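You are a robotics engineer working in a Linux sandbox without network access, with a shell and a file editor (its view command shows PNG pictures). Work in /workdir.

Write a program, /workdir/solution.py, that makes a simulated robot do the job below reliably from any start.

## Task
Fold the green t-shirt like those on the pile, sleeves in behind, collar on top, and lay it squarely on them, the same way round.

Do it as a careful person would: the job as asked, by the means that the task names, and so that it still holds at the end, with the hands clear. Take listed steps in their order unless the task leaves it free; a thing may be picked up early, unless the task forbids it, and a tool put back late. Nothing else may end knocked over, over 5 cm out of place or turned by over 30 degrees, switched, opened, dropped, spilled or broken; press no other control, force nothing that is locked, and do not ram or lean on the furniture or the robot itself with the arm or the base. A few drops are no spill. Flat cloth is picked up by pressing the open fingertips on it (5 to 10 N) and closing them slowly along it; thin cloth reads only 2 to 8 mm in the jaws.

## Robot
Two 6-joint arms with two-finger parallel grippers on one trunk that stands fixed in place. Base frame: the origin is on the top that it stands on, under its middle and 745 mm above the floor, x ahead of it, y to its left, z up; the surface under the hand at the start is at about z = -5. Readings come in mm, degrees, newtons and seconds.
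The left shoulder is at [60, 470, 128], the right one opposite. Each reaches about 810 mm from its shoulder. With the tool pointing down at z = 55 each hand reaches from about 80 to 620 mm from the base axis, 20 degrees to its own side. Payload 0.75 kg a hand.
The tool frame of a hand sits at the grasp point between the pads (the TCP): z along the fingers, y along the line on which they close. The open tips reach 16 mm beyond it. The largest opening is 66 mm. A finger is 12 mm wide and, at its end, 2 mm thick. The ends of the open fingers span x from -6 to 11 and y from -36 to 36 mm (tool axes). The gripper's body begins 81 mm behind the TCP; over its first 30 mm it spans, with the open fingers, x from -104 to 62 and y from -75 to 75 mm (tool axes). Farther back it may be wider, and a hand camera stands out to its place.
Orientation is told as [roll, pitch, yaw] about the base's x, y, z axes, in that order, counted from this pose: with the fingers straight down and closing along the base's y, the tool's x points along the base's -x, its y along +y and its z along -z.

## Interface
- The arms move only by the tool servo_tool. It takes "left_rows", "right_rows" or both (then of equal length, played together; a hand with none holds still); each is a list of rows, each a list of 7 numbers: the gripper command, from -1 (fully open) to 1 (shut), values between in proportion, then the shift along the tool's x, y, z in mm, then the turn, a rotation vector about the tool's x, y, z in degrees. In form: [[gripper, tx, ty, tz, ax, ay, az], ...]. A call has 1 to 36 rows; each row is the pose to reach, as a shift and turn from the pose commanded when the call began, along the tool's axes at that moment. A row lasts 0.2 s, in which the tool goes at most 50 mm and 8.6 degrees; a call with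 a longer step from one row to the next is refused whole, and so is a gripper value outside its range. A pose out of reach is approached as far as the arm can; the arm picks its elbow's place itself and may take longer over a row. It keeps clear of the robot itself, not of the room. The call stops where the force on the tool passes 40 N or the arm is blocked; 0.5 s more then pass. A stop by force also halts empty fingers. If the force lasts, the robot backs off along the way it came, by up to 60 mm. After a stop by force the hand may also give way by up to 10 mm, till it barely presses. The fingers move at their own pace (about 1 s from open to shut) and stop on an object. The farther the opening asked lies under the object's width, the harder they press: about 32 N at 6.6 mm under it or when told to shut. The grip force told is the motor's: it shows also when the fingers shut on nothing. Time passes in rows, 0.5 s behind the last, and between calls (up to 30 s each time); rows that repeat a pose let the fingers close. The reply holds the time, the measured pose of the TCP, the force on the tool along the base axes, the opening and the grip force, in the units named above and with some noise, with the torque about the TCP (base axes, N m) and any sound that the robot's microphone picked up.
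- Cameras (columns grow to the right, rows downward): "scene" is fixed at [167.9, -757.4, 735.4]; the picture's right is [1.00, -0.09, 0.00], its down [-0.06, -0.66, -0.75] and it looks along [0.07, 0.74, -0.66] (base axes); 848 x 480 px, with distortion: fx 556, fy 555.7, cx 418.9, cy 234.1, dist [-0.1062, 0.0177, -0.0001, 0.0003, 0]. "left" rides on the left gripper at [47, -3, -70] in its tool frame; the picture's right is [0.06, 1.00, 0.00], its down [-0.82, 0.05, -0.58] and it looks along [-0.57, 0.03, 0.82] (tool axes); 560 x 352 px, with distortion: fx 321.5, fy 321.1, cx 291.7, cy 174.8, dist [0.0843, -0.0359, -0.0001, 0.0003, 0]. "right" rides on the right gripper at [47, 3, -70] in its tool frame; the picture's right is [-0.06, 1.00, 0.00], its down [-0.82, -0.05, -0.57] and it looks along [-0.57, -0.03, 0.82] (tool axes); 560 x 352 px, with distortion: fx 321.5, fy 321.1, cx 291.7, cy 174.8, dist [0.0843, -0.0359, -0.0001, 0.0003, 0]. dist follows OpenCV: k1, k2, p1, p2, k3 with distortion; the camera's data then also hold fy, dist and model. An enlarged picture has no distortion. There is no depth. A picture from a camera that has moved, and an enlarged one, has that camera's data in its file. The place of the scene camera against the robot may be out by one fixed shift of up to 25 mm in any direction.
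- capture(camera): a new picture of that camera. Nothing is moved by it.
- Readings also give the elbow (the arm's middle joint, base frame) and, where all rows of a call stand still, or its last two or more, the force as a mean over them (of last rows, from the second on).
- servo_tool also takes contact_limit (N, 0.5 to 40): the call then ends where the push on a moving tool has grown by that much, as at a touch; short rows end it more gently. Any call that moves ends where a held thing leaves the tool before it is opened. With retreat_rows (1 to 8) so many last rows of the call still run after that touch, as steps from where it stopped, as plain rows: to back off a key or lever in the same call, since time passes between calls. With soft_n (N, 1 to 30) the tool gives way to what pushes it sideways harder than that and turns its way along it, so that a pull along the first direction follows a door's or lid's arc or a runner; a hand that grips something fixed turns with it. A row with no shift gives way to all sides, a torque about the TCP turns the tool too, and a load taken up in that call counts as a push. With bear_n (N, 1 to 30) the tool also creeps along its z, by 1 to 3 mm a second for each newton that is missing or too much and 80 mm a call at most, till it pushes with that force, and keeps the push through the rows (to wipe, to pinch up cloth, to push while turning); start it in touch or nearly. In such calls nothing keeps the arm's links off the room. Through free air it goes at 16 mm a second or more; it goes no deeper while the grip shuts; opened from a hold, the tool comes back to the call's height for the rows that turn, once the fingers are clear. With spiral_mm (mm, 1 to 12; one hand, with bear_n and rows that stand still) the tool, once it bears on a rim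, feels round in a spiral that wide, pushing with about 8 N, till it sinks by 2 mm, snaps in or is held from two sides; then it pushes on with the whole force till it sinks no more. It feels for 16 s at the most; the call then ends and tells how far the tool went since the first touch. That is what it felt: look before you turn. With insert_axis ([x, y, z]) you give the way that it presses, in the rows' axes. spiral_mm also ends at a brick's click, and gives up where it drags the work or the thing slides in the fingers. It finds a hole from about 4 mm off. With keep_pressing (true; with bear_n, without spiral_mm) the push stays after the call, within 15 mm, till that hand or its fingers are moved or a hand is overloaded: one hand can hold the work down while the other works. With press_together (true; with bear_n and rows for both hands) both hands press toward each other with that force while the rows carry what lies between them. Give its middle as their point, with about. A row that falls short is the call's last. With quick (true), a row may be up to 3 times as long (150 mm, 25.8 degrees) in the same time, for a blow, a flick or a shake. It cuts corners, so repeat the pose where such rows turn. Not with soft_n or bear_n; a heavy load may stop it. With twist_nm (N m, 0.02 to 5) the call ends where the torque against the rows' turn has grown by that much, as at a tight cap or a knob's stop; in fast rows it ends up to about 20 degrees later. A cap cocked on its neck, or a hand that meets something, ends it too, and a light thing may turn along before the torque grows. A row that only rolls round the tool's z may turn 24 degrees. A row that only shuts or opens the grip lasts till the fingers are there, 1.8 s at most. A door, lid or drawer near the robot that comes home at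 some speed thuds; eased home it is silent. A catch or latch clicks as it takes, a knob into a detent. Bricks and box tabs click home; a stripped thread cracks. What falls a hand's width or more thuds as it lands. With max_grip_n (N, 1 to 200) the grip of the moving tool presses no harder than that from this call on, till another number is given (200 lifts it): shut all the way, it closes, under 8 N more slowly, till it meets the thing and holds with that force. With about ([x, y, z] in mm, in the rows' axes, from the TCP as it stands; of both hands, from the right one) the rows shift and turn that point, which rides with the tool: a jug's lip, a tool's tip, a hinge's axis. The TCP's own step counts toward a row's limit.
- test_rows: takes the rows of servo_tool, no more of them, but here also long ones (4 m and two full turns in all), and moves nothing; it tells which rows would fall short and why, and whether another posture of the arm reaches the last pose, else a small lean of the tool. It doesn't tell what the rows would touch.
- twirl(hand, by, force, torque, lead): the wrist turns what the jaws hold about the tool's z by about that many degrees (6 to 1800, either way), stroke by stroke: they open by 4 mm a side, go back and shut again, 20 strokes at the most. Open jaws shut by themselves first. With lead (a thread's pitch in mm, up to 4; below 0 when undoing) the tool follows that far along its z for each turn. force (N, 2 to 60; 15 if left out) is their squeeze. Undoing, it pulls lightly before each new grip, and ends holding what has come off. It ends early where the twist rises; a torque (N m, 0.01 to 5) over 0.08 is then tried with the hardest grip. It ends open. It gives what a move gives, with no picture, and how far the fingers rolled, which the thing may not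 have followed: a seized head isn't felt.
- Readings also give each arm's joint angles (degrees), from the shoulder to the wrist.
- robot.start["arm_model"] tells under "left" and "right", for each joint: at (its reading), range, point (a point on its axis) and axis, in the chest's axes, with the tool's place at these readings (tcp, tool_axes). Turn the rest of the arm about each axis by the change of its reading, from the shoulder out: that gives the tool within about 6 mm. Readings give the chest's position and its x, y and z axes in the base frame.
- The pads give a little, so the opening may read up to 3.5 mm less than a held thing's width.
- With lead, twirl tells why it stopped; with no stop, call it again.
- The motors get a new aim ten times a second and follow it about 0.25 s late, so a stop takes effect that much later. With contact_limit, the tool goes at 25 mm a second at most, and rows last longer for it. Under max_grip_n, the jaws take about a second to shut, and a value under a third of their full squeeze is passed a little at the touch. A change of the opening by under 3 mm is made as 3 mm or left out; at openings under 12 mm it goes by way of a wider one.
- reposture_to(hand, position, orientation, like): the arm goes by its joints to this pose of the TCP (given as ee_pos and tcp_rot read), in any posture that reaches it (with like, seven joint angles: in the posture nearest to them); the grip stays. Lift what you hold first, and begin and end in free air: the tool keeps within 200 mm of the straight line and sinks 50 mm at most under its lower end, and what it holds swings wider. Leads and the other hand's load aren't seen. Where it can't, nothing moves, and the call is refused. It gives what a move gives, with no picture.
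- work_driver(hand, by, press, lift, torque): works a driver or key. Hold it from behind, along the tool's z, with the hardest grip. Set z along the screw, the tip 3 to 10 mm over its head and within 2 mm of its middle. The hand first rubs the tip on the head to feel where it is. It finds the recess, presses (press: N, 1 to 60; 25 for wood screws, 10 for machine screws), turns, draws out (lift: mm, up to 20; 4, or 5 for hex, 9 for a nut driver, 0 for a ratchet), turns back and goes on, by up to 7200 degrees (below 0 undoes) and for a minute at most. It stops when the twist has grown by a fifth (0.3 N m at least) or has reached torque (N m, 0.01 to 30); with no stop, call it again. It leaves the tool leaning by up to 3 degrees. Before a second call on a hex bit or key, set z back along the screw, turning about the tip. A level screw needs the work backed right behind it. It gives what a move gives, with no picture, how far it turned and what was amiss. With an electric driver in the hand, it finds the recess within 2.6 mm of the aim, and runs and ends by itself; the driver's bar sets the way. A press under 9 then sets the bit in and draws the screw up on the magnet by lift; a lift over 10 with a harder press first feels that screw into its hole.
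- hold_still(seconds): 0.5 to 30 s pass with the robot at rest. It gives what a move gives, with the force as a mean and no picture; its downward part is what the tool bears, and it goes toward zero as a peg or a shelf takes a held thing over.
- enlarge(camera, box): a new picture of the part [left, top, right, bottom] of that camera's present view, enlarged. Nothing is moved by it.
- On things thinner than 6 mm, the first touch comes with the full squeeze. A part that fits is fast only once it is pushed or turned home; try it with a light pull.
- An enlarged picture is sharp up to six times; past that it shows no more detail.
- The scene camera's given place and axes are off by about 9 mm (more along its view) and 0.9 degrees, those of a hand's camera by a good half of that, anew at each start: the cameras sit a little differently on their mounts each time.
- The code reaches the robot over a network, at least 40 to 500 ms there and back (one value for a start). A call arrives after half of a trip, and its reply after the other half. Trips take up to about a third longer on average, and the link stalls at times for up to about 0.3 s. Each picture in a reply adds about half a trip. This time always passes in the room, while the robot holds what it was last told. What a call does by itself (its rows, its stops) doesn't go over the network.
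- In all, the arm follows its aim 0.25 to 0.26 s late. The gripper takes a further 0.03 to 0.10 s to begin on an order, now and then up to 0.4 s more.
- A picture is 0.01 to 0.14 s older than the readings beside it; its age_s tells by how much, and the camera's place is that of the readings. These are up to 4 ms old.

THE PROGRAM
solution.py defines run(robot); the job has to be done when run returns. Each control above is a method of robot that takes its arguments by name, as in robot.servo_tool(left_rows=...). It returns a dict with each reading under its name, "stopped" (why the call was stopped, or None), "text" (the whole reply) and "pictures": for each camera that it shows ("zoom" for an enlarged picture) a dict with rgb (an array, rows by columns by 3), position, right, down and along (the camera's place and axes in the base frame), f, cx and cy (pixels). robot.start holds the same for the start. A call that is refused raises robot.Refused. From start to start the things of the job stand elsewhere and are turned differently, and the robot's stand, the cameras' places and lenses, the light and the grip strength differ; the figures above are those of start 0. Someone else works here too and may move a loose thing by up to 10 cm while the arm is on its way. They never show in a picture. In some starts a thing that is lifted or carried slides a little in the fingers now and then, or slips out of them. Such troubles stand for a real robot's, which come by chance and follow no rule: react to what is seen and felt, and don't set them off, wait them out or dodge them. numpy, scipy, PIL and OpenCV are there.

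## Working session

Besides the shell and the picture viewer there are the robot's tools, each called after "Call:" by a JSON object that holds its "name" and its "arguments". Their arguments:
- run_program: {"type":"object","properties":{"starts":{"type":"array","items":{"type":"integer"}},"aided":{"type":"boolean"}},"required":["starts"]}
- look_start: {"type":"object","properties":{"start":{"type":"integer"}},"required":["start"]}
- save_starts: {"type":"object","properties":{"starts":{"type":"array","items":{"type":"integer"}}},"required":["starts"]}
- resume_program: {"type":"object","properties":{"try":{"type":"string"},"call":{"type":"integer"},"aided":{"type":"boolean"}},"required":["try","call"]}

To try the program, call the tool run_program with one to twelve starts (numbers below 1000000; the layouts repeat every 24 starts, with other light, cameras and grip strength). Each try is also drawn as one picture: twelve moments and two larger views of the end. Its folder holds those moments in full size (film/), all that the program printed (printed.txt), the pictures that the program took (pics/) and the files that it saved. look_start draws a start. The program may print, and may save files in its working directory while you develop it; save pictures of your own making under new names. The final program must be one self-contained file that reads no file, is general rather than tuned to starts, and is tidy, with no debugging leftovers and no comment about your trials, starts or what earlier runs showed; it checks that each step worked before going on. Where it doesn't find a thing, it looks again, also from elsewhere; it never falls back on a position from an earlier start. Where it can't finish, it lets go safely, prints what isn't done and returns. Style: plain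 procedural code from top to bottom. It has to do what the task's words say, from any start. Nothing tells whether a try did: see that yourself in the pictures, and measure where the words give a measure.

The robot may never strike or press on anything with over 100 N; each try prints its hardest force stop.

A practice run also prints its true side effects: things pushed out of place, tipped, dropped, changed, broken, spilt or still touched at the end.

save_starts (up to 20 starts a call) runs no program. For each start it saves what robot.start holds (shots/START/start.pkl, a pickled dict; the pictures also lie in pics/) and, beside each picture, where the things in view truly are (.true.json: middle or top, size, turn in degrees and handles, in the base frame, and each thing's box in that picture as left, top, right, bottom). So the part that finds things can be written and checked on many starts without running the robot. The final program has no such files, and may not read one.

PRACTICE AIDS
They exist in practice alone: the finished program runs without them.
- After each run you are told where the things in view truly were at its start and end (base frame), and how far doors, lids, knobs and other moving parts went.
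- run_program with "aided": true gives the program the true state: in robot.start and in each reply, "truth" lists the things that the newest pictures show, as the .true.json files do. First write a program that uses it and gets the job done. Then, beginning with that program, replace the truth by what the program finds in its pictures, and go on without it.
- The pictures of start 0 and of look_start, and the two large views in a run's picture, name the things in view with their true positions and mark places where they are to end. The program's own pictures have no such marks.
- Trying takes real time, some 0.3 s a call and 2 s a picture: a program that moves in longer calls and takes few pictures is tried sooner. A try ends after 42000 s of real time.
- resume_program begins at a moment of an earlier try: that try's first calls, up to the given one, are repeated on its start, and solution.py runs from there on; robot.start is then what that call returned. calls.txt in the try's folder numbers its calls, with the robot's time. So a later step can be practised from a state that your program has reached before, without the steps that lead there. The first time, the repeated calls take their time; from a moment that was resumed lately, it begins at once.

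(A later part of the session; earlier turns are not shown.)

View /workdir/v/m.png

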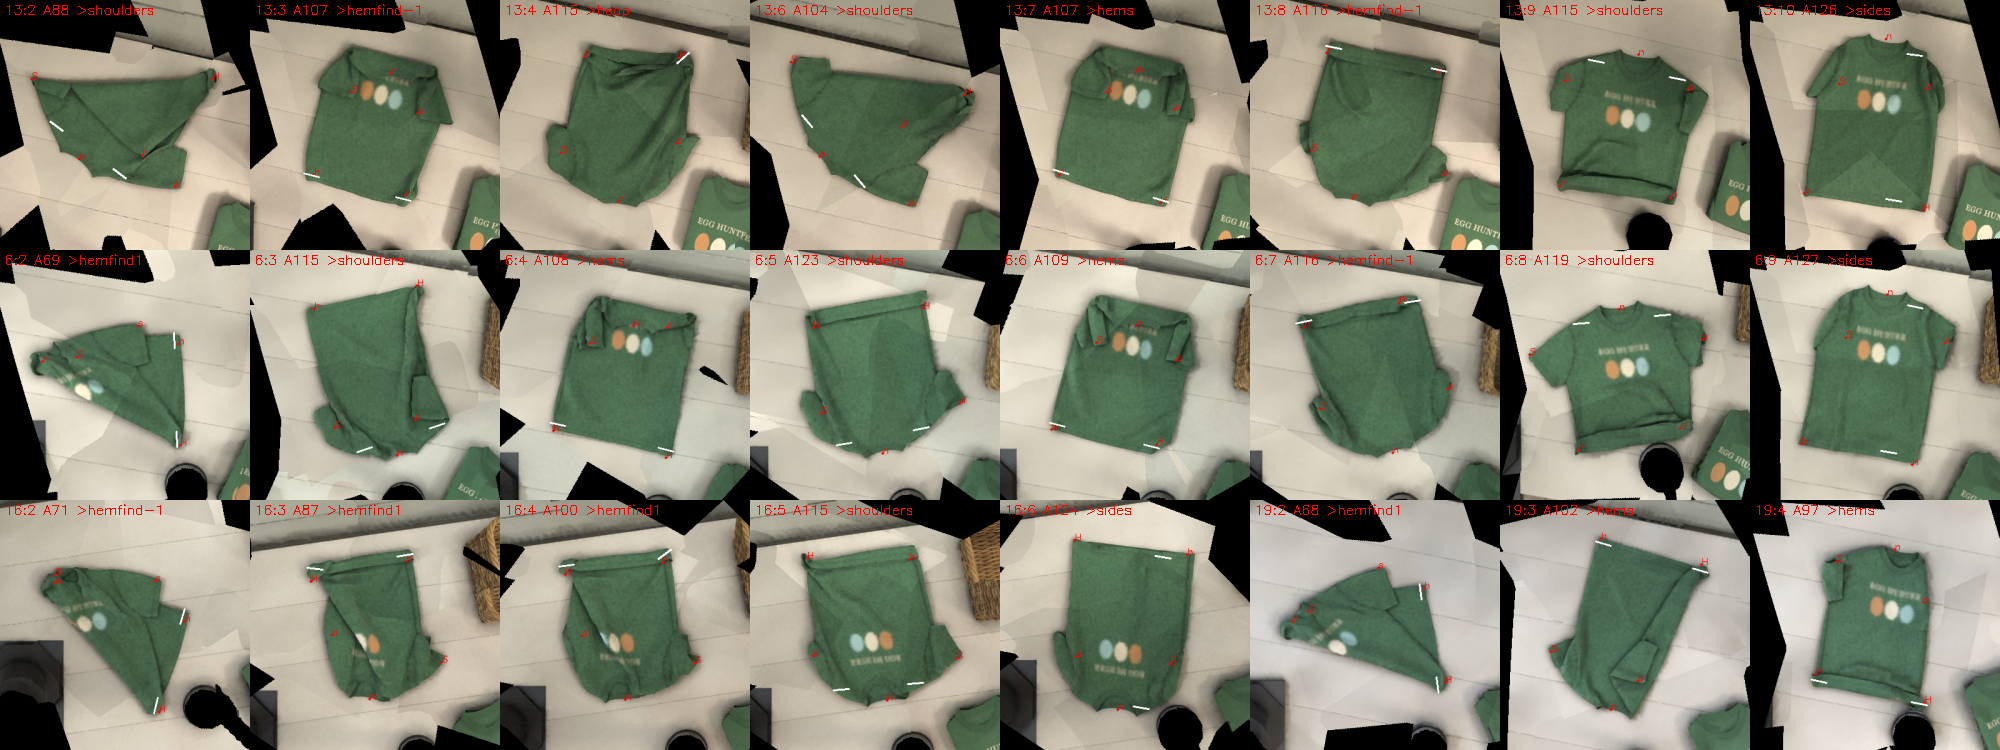

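```bash
cd /workdir && wc -l src/*.py dev/e9.py && cat dev/build.sh && cat src/a_head.py src/b_arm.py
```

```text
   63 src/a_head.py
   99 src/b_arm.py
  110 src/c_move.py
  190 src/d_cam.py
  147 src/e_survey.py
  175 src/f_carry.py
  249 src/g_shirt.py
  192 src/h_spread.py
   83 src/i_fold.py
   54 dev/e9.py
 1362 total
#!/bin/bash
# usage: build.sh [experiment file] ; with 'final' strips debugging
cd /workdir
if [ "$1" = final ]; then cat src/*.py | grep -v '#DBG' > solution.py
else cat src/a_*.py dev/dbg.py $(ls src/*.py | grep -v src/a_) $1 > solution.py; fi
cat src/a_*.py dev/dbg.py $(ls src/*.py | grep -v src/a_) > dev/sol.py
python3 -m py_compile solution.py; date
"""Spread out the crumpled green t-shirt, fold it like those on the pile and lay it on them.

Lengths are in mm and angles in degrees. Places are in the base frame.
"""
import itertools

import cv2
import numpy as np
from scipy import ndimage
from scipy.optimize import least_squares
from scipy.spatial import cKDTree
from scipy.spatial.transform import Rotation

HANDS = ("left", "right")
SIDE = {"left": 1.0, "right": -1.0}
OTHER = {"left": "right", "right": "left"}
DICE = np.random.default_rng(1)


class Trouble(Exception):
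    """A step could not be done."""


# ---------------------------------------------------------------- geometry

def rot_z(angle):
    c, s = np.cos(np.radians(angle)), np.sin(np.radians(angle))
    return np.array([[c, -s, 0], [s, c, 0], [0, 0, 1.0]])


def rot_y(angle):
    c, s = np.cos(np.radians(angle)), np.sin(np.radians(angle))
    return np.array([[c, 0, s], [0, 1.0, 0], [-s, 0, c]])


def rot_by(vector):
    return cv2.Rodrigues(np.radians(np.asarray(vector, float)))[0]


def turn_of(matrix):
    return Rotation.from_matrix(matrix).as_rotvec(degrees=True)


def norm(v):
    return np.linalg.norm(v, axis=-1)


def unit(v):
    return np.asarray(v, float) / max(norm(v), 1e-9)


def bearing(v):
    return np.degrees(np.arctan2(v[1], v[0]))


def heading(angle):
    return rot_z(angle)[:2, 0]


def wrap(angle):
    return (angle + 180) % 360 - 180


# ---------------------------------------------------------------- arm model

SHOULDER = {hand: np.array([60.0, 470.0 * SIDE[hand], 128.0]) for hand in HANDS}
UPPER_ARM, ELBOW_BEND, FOREARM, TOOL_LENGTH = 305.94, 11.31, 300.0, 199.7
JOINT_RANGE = np.array([[-168, 168], [-98, 66], [24, 168], [-165, 165], [12, 119], [-166, 166]], float)
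DOWN = np.diag([-1.0, 1.0, -1.0])
TUCKED = np.array([0.0, -45.0, 120.0, 0.0, 95.0, 0.0])
OPEN, SHUT = 66.0, 0.0
# Balls (x, y, z, radius) that cover the hand, in tool axes, and the robot's mast.
HAND_BALLS = np.array([[0, 0, -150, 34], [-88, 0, -122, 36], [41, 0, -95, 24], [0, 52, -92, 32], [0, -52, -92, 32],
                       [0, 36, -50, 29], [0, -36, -50, 29], [2, 33, 0, 12], [2, -33, 0, 12]], float)
MAST_BALLS = np.array([[0, 0, 32, 54], [-170, 0, 630, 35], [-110, 0, 675, 75]]
                      + [[4 - 164 * t, 0, 90 + 490 * t, 23] for t in np.linspace(0, 1, 24)])
# What is calibrated for each arm, and how far off each figure is likely to be.
JOINTS, LENS_TURN, LENS_SHIFT, FOOT_TURN, FOOT_SHIFT, FOCUS = (
    slice(0, 6), slice(6, 9), slice(9, 12), slice(12, 15), slice(15, 18), 18)
SPREAD = np.array([1, .2, .4, 2.5, 2, 2.2, .3, .3, .3, 5, 5, 5, .2, .2, .01, 2, 2, 2, .004])

arm = {hand: {"fix": np.zeros(len(SPREAD)), "opening": OPEN, "touch": 3.5} for hand in HANDS}
world = {"table": -5.0, "obstacles": {}}
link = {}


def reading(hand, name):
    return np.array(link["reply"][f"{hand}_{name}"], float)


def read_joints(hand):
    mirror = -SIDE[hand]
    return np.delete(reading(hand, "joint angles"), 2) * [mirror, 1, 1, mirror, 1, mirror]


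def true_joints(hand):
    return read_joints(hand) + arm[hand]["fix"][JOINTS]


def chain(q):
    """Elbow, wrist, TCP and tool axes of an ideal arm, from its shoulder."""
    swing = rot_z(q[0])
    elbow = (swing @ rot_y(q[1] + ELBOW_BEND))[:, 2] * UPPER_ARM
    forearm = swing @ rot_y(q[1] + q[2])
    wrist = elbow + forearm[:, 2] * FOREARM
    axes = forearm @ rot_z(q[3]) @ rot_y(q[4]) @ rot_z(q[5])
    return elbow, wrist, wrist + axes[:, 2] * TOOL_LENGTH, axes


def tool_pose(hand, q, fix=None):
    fix = arm[hand]["fix"] if fix is None else fix
    foot = rot_by(fix[FOOT_TURN])
    tcp, axes = chain(q)[2:]
    return SHOULDER[hand] + fix[FOOT_SHIFT] + foot @ tcp, foot @ axes


def solve(hand, tcp, axes):
    """The joint angles that put the tool at a pose, or None."""
    fix = arm[hand]["fix"]
    foot = rot_by(fix[FOOT_TURN])
    axes = foot.T @ axes
    wrist = foot.T @ (tcp - SHOULDER[hand] - fix[FOOT_SHIFT]) - axes[:, 2] * TOOL_LENGTH
    cos = (wrist @ wrist - UPPER_ARM ** 2 - FOREARM ** 2) / (2 * UPPER_ARM * FOREARM)
    if abs(cos) > 1:
        return None
    bend = np.arccos(cos)
    lift = np.arccos(wrist[2] / norm(wrist)) - np.arctan2(FOREARM * np.sin(bend), UPPER_ARM + FOREARM * cos)
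    q = [bearing(wrist), np.degrees(lift) - ELBOW_BEND, np.degrees(bend) + ELBOW_BEND]
    rest = (rot_z(q[0]) @ rot_y(q[1] + q[2])).T @ axes
    q = np.array(q + [bearing(rest[:, 2]), np.degrees(np.arccos(np.clip(rest[2, 2], -1, 1))),
                      bearing([-rest[2, 0], rest[2, 1]])])
    return q if np.all((q >= JOINT_RANGE[:, 0]) & (q <= JOINT_RANGE[:, 1])) else None


def arm_balls(hand, q):
    """Balls that cover an arm: two for its foot, six for the upper arm, seven for the forearm, then the hand."""
    elbow, wrist, tcp, axes = chain(q)
    t = np.linspace(0, 1, 7)[:, None]
    middles = np.vstack([[0, 0, -100], [-148, 0, -85], elbow * t[:-1], elbow + (wrist - elbow) * t,
                         tcp + HAND_BALLS[:, :3] @ axes.T])
    radii = np.r_[117, 76, 55, 35, 35, 35, 35, 45, 55, 45, 32, 32, 38, 38, 36, HAND_BALLS[:, 3]]
    return np.c_[middles + SHOULDER[hand], radii]


def gap(a, b):
    return (norm(a[:, None, :3] - b[None, :, :3]) - a[:, None, 3] - b[None, :, 3]).min()


def clearance(hand, q, other=None):
    """The least distance from the arm to the mast, its own foot, the room and the other arm."""
    balls = arm_balls(hand, q)
    moving = balls[4:]
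    height = moving[:, 2] - world["table"]
    gaps = [gap(moving, MAST_BALLS), gap(balls[14:], balls[:6]), (height - moving[:, 3])[:-4].min()]
    if other is not None:
        gaps.append(gap(moving, arm_balls(OTHER[hand], other)))
    for distance, top in world["obstacles"].values():
        room = np.hypot(at(distance, moving), np.maximum(height - top, 0)) - moving[:, 3]
        gaps.append((room if top > 60 else room[:-4]).min())
    return min(gaps)
```

```bash
cd /workdir && cat src/c_move.py src/f_carry.py
```

```text
# ---------------------------------------------------------------- moving

STICTION = np.array([0.25, 0.25, 0.45, 0.2, 0.1, 0.25])  # by how much each joint stops short of its aim


def sag(q):
    """By how much the joints give under the arm's weight."""
    elbow, wrist, tcp = (point[:2] @ heading(q[0]) / 500 for point in chain(q)[:3])
    return np.array([0, 0.7 * tcp, 0.8 * (tcp - elbow), 0, 0.6 * (tcp - wrist), 0])


def settle_aim(hand):
    """Give the arm an absolute aim where it stands, from which later rows count."""
    q = true_joints(hand)
    tcp, axes = chain(read_joints(hand) - sag(q))[2:]
    try:
        link["reply"] = link["robot"].reposture_to(
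            hand=hand, position=(tcp + SHOULDER[hand]).tolist(), like=reading(hand, "joint angles").tolist(),
            orientation=Rotation.from_matrix(axes @ DOWN).as_euler("xyz", degrees=True).tolist())
    except link["robot"].Refused:
        log("sync refused")  #DBG
        return
    arm[hand].update(aim=(tcp, axes), q=q, lead=np.zeros(6), unsure=False)
    log_reply("sync", [hand])  #DBG


def rows_for(hand, path):
    """The rows for a path, with the aim and the joints' lead that they end with."""
    (origin, frame), last, lead = (arm[hand][key] for key in ("aim", "q", "lead"))
    rows, turn = [], np.zeros(3)
    for q, opening in path:
        lead, last = np.clip(lead + (q - last) / 2, -STICTION, STICTION), q
        tcp, axes = chain(q - arm[hand]["fix"][JOINTS] - sag(q) + lead)[2:]
        short = turn_of(frame.T @ axes)
        turn = min((short, short - 360 * unit(short)), key=lambda choice: norm(choice - turn))
        rows.append(np.r_[1 - 2 * opening / OPEN, frame.T @ (tcp - origin), turn].tolist())
    return rows, (tcp, axes), lead


def drive(paths, **options):
    """Play rows of (joint angles, opening) for one or both hands. True if all of them were reached."""
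    count = max(len(path) for path in paths.values())
    paths = {hand: path + [path[-1]] * (count - len(path)) for hand, path in paths.items()}
    first = 0
    while first < count:
        turns = np.max([norm(np.array(rows_for(hand, path[first:first + 36])[0])[:, 4:]) for hand, path in paths.items()], axis=0)
        last = first + next((i for i, turn in enumerate(turns) if turn > 175), len(turns))
        plans = {hand: rows_for(hand, path[first:last]) for hand, path in paths.items()}
        reply = link["reply"] = link["robot"].servo_tool(**{f"{hand}_rows": plans[hand][0] for hand in paths}, **options)
        reached = not reply["stopped"] and "out of reach" not in reply["text"]
        for hand, (_, aim, lead) in plans.items():
            q, opening = paths[hand][last - 1]
            arm[hand].update(aim=aim, q=q, lead=lead, opening=opening)
            if not reached:
                arm[hand].update(aim=chain(read_joints(hand))[2:], q=true_joints(hand), unsure=True)
        log_reply("drive", list(paths))  #DBG
        if not reached:
            return False
        first = last
    return True


def joint_steps(begin, end, pace=1.0):
    """Postures from one to another, so close together that each makes a row."""
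    for count in itertools.count(max(1, int(np.abs(end - begin).max() / (10 * pace)))):
        steps = np.linspace(begin, end, count + 1)
        poses = [chain(q)[2:] for q in steps]
        if all(norm(a[0] - b[0]) < 42 * pace and norm(turn_of(a[1].T @ b[1])) < 7.5 * pace
               for a, b in zip(poses, poses[1:])):
            return list(steps[1:])


def route(hand, goal):
    """Postures by which the empty hand gets to a goal without touching anything, or None."""
    begin, other = arm[hand]["q"], arm[OTHER[hand]]["q"]
    margin = min(20, clearance(hand, begin, other) - 2, clearance(hand, goal, other) - 2)
    lowest = min(world["table"] + 120, *(tool_pose(hand, q)[0][2] - 5 for q in (begin, goal)))

    def drawn_in(q, share, scatter):
        q = np.r_[q[0], (q + (TUCKED - q) * share)[1:5], q[5]] + scatter * DICE.normal(size=6)
        return q.clip(*(JOINT_RANGE + (4, -4)).T) if scatter else q

    plain = [(0, 0), (.3, 0), (0, .3), (.3, .3), (.6, 0), (0, .6), (.6, .6), (1, .3), (.3, 1), (1, 1)]
    detours = [(*shares, 0) for shares in plain] + list(DICE.uniform(0, [0.7, 0.7, 30], (200, 3)))
    for leave, arrive, scatter in detours if clearance(hand, goal, other) > 4 else ():
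        stops = [begin, drawn_in(begin, leave, scatter), drawn_in(goal, arrive, scatter), goal]
        legs = [(a, b) for a, b in zip(stops, stops[1:]) if norm(a - b) > 0]
        if all(clearance(hand, q, other) > margin and tool_pose(hand, q)[0][2] > lowest
               for a, b in legs for q in np.linspace(a, b, 2 + int(np.abs(b - a).max() / 3))):
            return [q for a, b in legs for q in joint_steps(a, b, pace=2.0) + [b]] + [goal]
    return None


def go_to(hand, goal, opening=OPEN, rest=0, make_room=True):
    """Move an empty hand through free air and let it rest for some rows. True if it got there."""
    if arm[hand]["unsure"]:
        settle_aim(hand)
    way = route(hand, goal)
    if way is None and make_room and arm[OTHER[hand]]["opening"] > SHUT and tuck(OTHER[hand]):
        way = route(hand, goal)
    return way is not None and drive({hand: [(q, opening) for q in way + [goal] * rest]}, quick=True)


def tuck(hand):
    """Draw an arm in over its own foot, out of the other's way and view."""
    q = arm[hand]["q"]
    goal = np.r_[np.clip(q[0], -110, 110), TUCKED[1:5], q[5]]
    return norm(goal - q) < 5 or go_to(hand, goal, make_room=False)


# ---------------------------------------------------------------- pinching and carrying
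# A pose is [x, y, height, line, lean x, lean y]: where the fingertips are over the table, the bearing of the
# line on which they close, and by how many degrees the fingers point away from straight down.

TIP = np.array([2.5, 0.0, 16.0])
UP = np.array([0, 0, 1.0, 0, 0, 0])
HOVER = 70.0
LEANS = np.array([(0, 0)] + [lean * heading(way) for lean in (10, 20, 30, 40, 55, 70, 85) for way in range(0, 360, 30)])


def posture(hand, pose):
    axes = rot_by([pose[5], -pose[4], 0]) @ rot_z(pose[3] - 90) @ DOWN
    return solve(hand, above(pose, pose[2]) - axes @ TIP, axes)


def is_clear(hand, poses):
    postures = [posture(hand, pose) for pose in poses]
    return (all(q is not None for q in postures) and np.abs(np.diff(postures, axis=0)).max(initial=0) < 60
            and all(clearance(hand, q) > 8 for q in postures))


def give(hand, pose):
    """How far below the table the hand has to aim to press on it with a few newtons."""
    return norm(pose[:2] - SHOULDER[hand][:2]) / 115


def grasp_at(place, line, slack=15, opening=40, height=0, lean=(0, 0)):
    """A pinch along a line, give or take some degrees, with the fingers leaning as nearly as they can as asked."""
    height += PILE_HEIGHT * over_pile(place)
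    return {"place": place, "line": line, "slack": slack, "opening": opening, "height": height, "lean": np.array(lean)}


def pinch_poses(hand, grasp):
    """The few best poses in which a hand can do a pinch."""
    if hand not in grasp:
        poses = []
        for turn, lean, flip in itertools.product(range(-grasp["slack"], grasp["slack"] + 1, 15), range(-40, 41, 10), (0, 180)):
            line = grasp["line"] + turn + flip
            pose = np.r_[grasp["place"], grasp["height"] + arm[hand]["touch"] + abs(lean) / 7, line, lean * heading(line + 90)]
            poses.append((round(1.3 * abs(turn) + norm(pose[4:] - grasp["lean"])), pose))
        grasp[hand] = list(itertools.islice((pose for _, pose in sorted(poses, key=lambda choice: choice[0])
                                             if is_clear(hand, [pose - give(hand, pose) * UP, pose + HOVER * UP])), 3))
    return grasp[hand]


def poses_along(hand, pose, stops):
    """Poses for stops, or None. The hand keeps its lean against the cloth as far as its reach allows.

    A stop is (x, y, height, turn since the pinch), and may end with a lean to add.
    """
    poses = [pose]
    for stop in stops:
        line = pose[3] + stop[3]
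        wanted = placed(pose[4:], stop[4:] or 0, stop[3])
        last = seen_from(placed(poses[-1][4:], 0, line - poses[-1][3]), wanted, line)
        for change in LEANS[np.argsort(norm(LEANS * [1, 1.5]) + 0.5 * norm(LEANS - last))]:
            goal = np.r_[stop[:3], line, placed(change, wanted, line)]
            if is_clear(hand, [goal]) and is_clear(hand, np.linspace(poses[-1], goal, 7)):
                poses.append(goal)
                break
        else:
            return None
    return poses


def rows_through(poses, paces, calm=0):
    """Postures, one a row, that take the hands through their poses together, or None.

    The first legs, so many as are to be calm, are smoothed over one swing of hanging cloth, so that it ends at rest.
    """
    changes = np.diff(list(poses.values()), axis=1)
    counts = np.maximum(norm(changes[..., :3]) / paces, norm(changes[..., 3:]) / (0.2 * np.array(paces) + 2)).max(axis=0)
    rows = {}
    for hand, way in poses.items():
        legs = [np.linspace(a, b, int(count) + 2)[1:] for a, b, count in zip(way, way[1:], counts)]
        if calm:
            legs[:calm] = [ndimage.uniform_filter1d(np.vstack([way[0], *legs[:calm], way[calm], way[calm]]), 5, 0, mode="nearest")]
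        rows[hand] = [posture(hand, pose) for pose in np.vstack(legs)]
    if any(q is None for way in rows.values() for q in way):
        return None
    if len(rows) == 2 and any(gap(arm_balls("left", a), arm_balls("right", b)) < 8
                              for a, b in zip(rows["left"], rows["right"])):
        return None
    return rows


def passes_mast(poses):
    """Whether cloth that hangs from the hands, and between them, gets past the mast on their way."""
    ways = [np.vstack([np.linspace(a, b, 8) for a, b in zip(way[1:], way[2:])]) for way in poses.values()]
    cloth = np.linspace(ways[0], ways[-1], 12).reshape(-1, 1, 6)
    lower = MAST_BALLS[:, 2] < cloth[..., 2]
    return not np.any(lower & (norm(cloth[..., :2] - MAST_BALLS[:, :2]) < MAST_BALLS[:, 3] + 15))


def twist_in(way, stops):
    """By how much, at most, a hand's lean differs from what its stops ask for."""
    return max(norm(pose[4:] - placed(way[0][4:], stop[4:] or 0, stop[3])) for pose, stop in zip(way[1:], stops))


def plan_carry(grasps, stops, paces, calm=0):
    """How the hands pinch and carry cloth through stops, at so many mm a row to each. None if they cannot."""
    choices = []
    for hand, grasp in grasps.items():
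        x, y, height, turn, *lean = stops[hand][-1]
        away = (*np.subtract((x, y), lean or 0), height + HOVER, turn, *lean)
        ways = filter(None, (poses_along(hand, pose, stops[hand] + [away]) for pose in pinch_poses(hand, grasp)))
        choices.append(sorted(((twist_in(way, stops[hand]), way) for way in ways), key=lambda choice: round(choice[0] / 15)))
        if not choices[-1]:
            return None
    for choice in itertools.product(*choices):
        twists, ways = zip(*choice)
        poses = dict(zip(grasps, ways))
        legs = {"carry": ({hand: way[:-1] for hand, way in poses.items()}, paces, calm),
                "away": ({hand: way[-2:] for hand, way in poses.items()}, (45,)),
                "down": ({hand: [way[0] + rise * UP for rise in (HOVER, HOVER, 9, -give(hand, way[0]))]
                          for hand, way in poses.items()}, (40, 31, 8))}
        plan = passes_mast(poses) and {name: rows_through(*leg) for name, leg in legs.items()}
        if plan and all(plan.values()):
            return dict(plan, grasps=grasps, poses=poses, twist=max(twists))
    return None


def play(rows, opening, **options):
    return drive({hand: [(q, opening) for q in way] for hand, way in rows.items()}, **options)


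def let_go(hands):
    """Open the fingers where they are, rise and draw the arms in."""
    play({hand: [arm[hand]["q"]] for hand in hands}, OPEN)
    for hand in hands:
        tcp, axes = tool_pose(hand, arm[hand]["q"])
        q = solve(hand, tcp + [0, 0, 40] - 30 * axes[:, 2], axes)
        if q is not None and tcp[2] < world["table"] + 100:
            play({hand: joint_steps(arm[hand]["q"], q)}, OPEN)
        tuck(hand)


def tip_height(hand):
    tcp, axes = tool_pose(hand, true_joints(hand))
    return (tcp + axes @ TIP)[2] - world["table"]


def pinch(plan, opening):
    """Set the open fingertips down on the cloth, press with a few newtons and shut them. True if all hold cloth."""
    drive({hand: [(q, opening) for q in way[1:]] for hand, way in plan["down"].items()})
    for press in (1.0, -0.5):
        rows = {}
        for hand, way in plan["poses"].items():
            q = posture(hand, way[0] + UP * (tip_height(hand) - press * give(hand, way[0]) - way[0][2]))
            rows[hand] = [(arm[hand]["q"] if q is None else q, width) for width in (reading(hand, "width").clip(0, OPEN), SHUT)]
        if drive(rows):
            for hand, way in plan["poses"].items():
                arm[hand]["touch"] = np.clip(arm[hand]["touch"] + np.clip((tip_height(hand) - way[0][2]) / 2, -3, 1.5), -4, 10)
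            return all(reading(hand, "width") > 0.6 for hand in rows)
    return False


def carry_out(plan):
    """Pinch, carry and let go. True if the cloth stayed in the fingers all the way."""
    hands = list(plan["grasps"])
    opening = max(grasp["opening"] for grasp in plan["grasps"].values())
    log("PLAN", *[f"{h[0]} {w[0]} -> {w[-2]}" for h, w in plan["poses"].items()])  #DBG
    if len(hands) == 1:
        tuck(OTHER[hands[0]])
    done = (all(go_to(hand, plan["down"][hand][0], opening, make_room=hand == hands[0]) for hand in hands)
            and pinch(plan, opening) and play(plan["carry"], SHUT, quick=True)
            and all(reading(hand, "width") > 0.3 for hand in hands))
    if done and drive({hand: [(q, 26) for q in [arm[hand]["q"]] + way] for hand, way in plan["away"].items()}, quick=True):
        for hand in hands:
            tuck(hand)
    else:
        let_go(hands)
    return done
```

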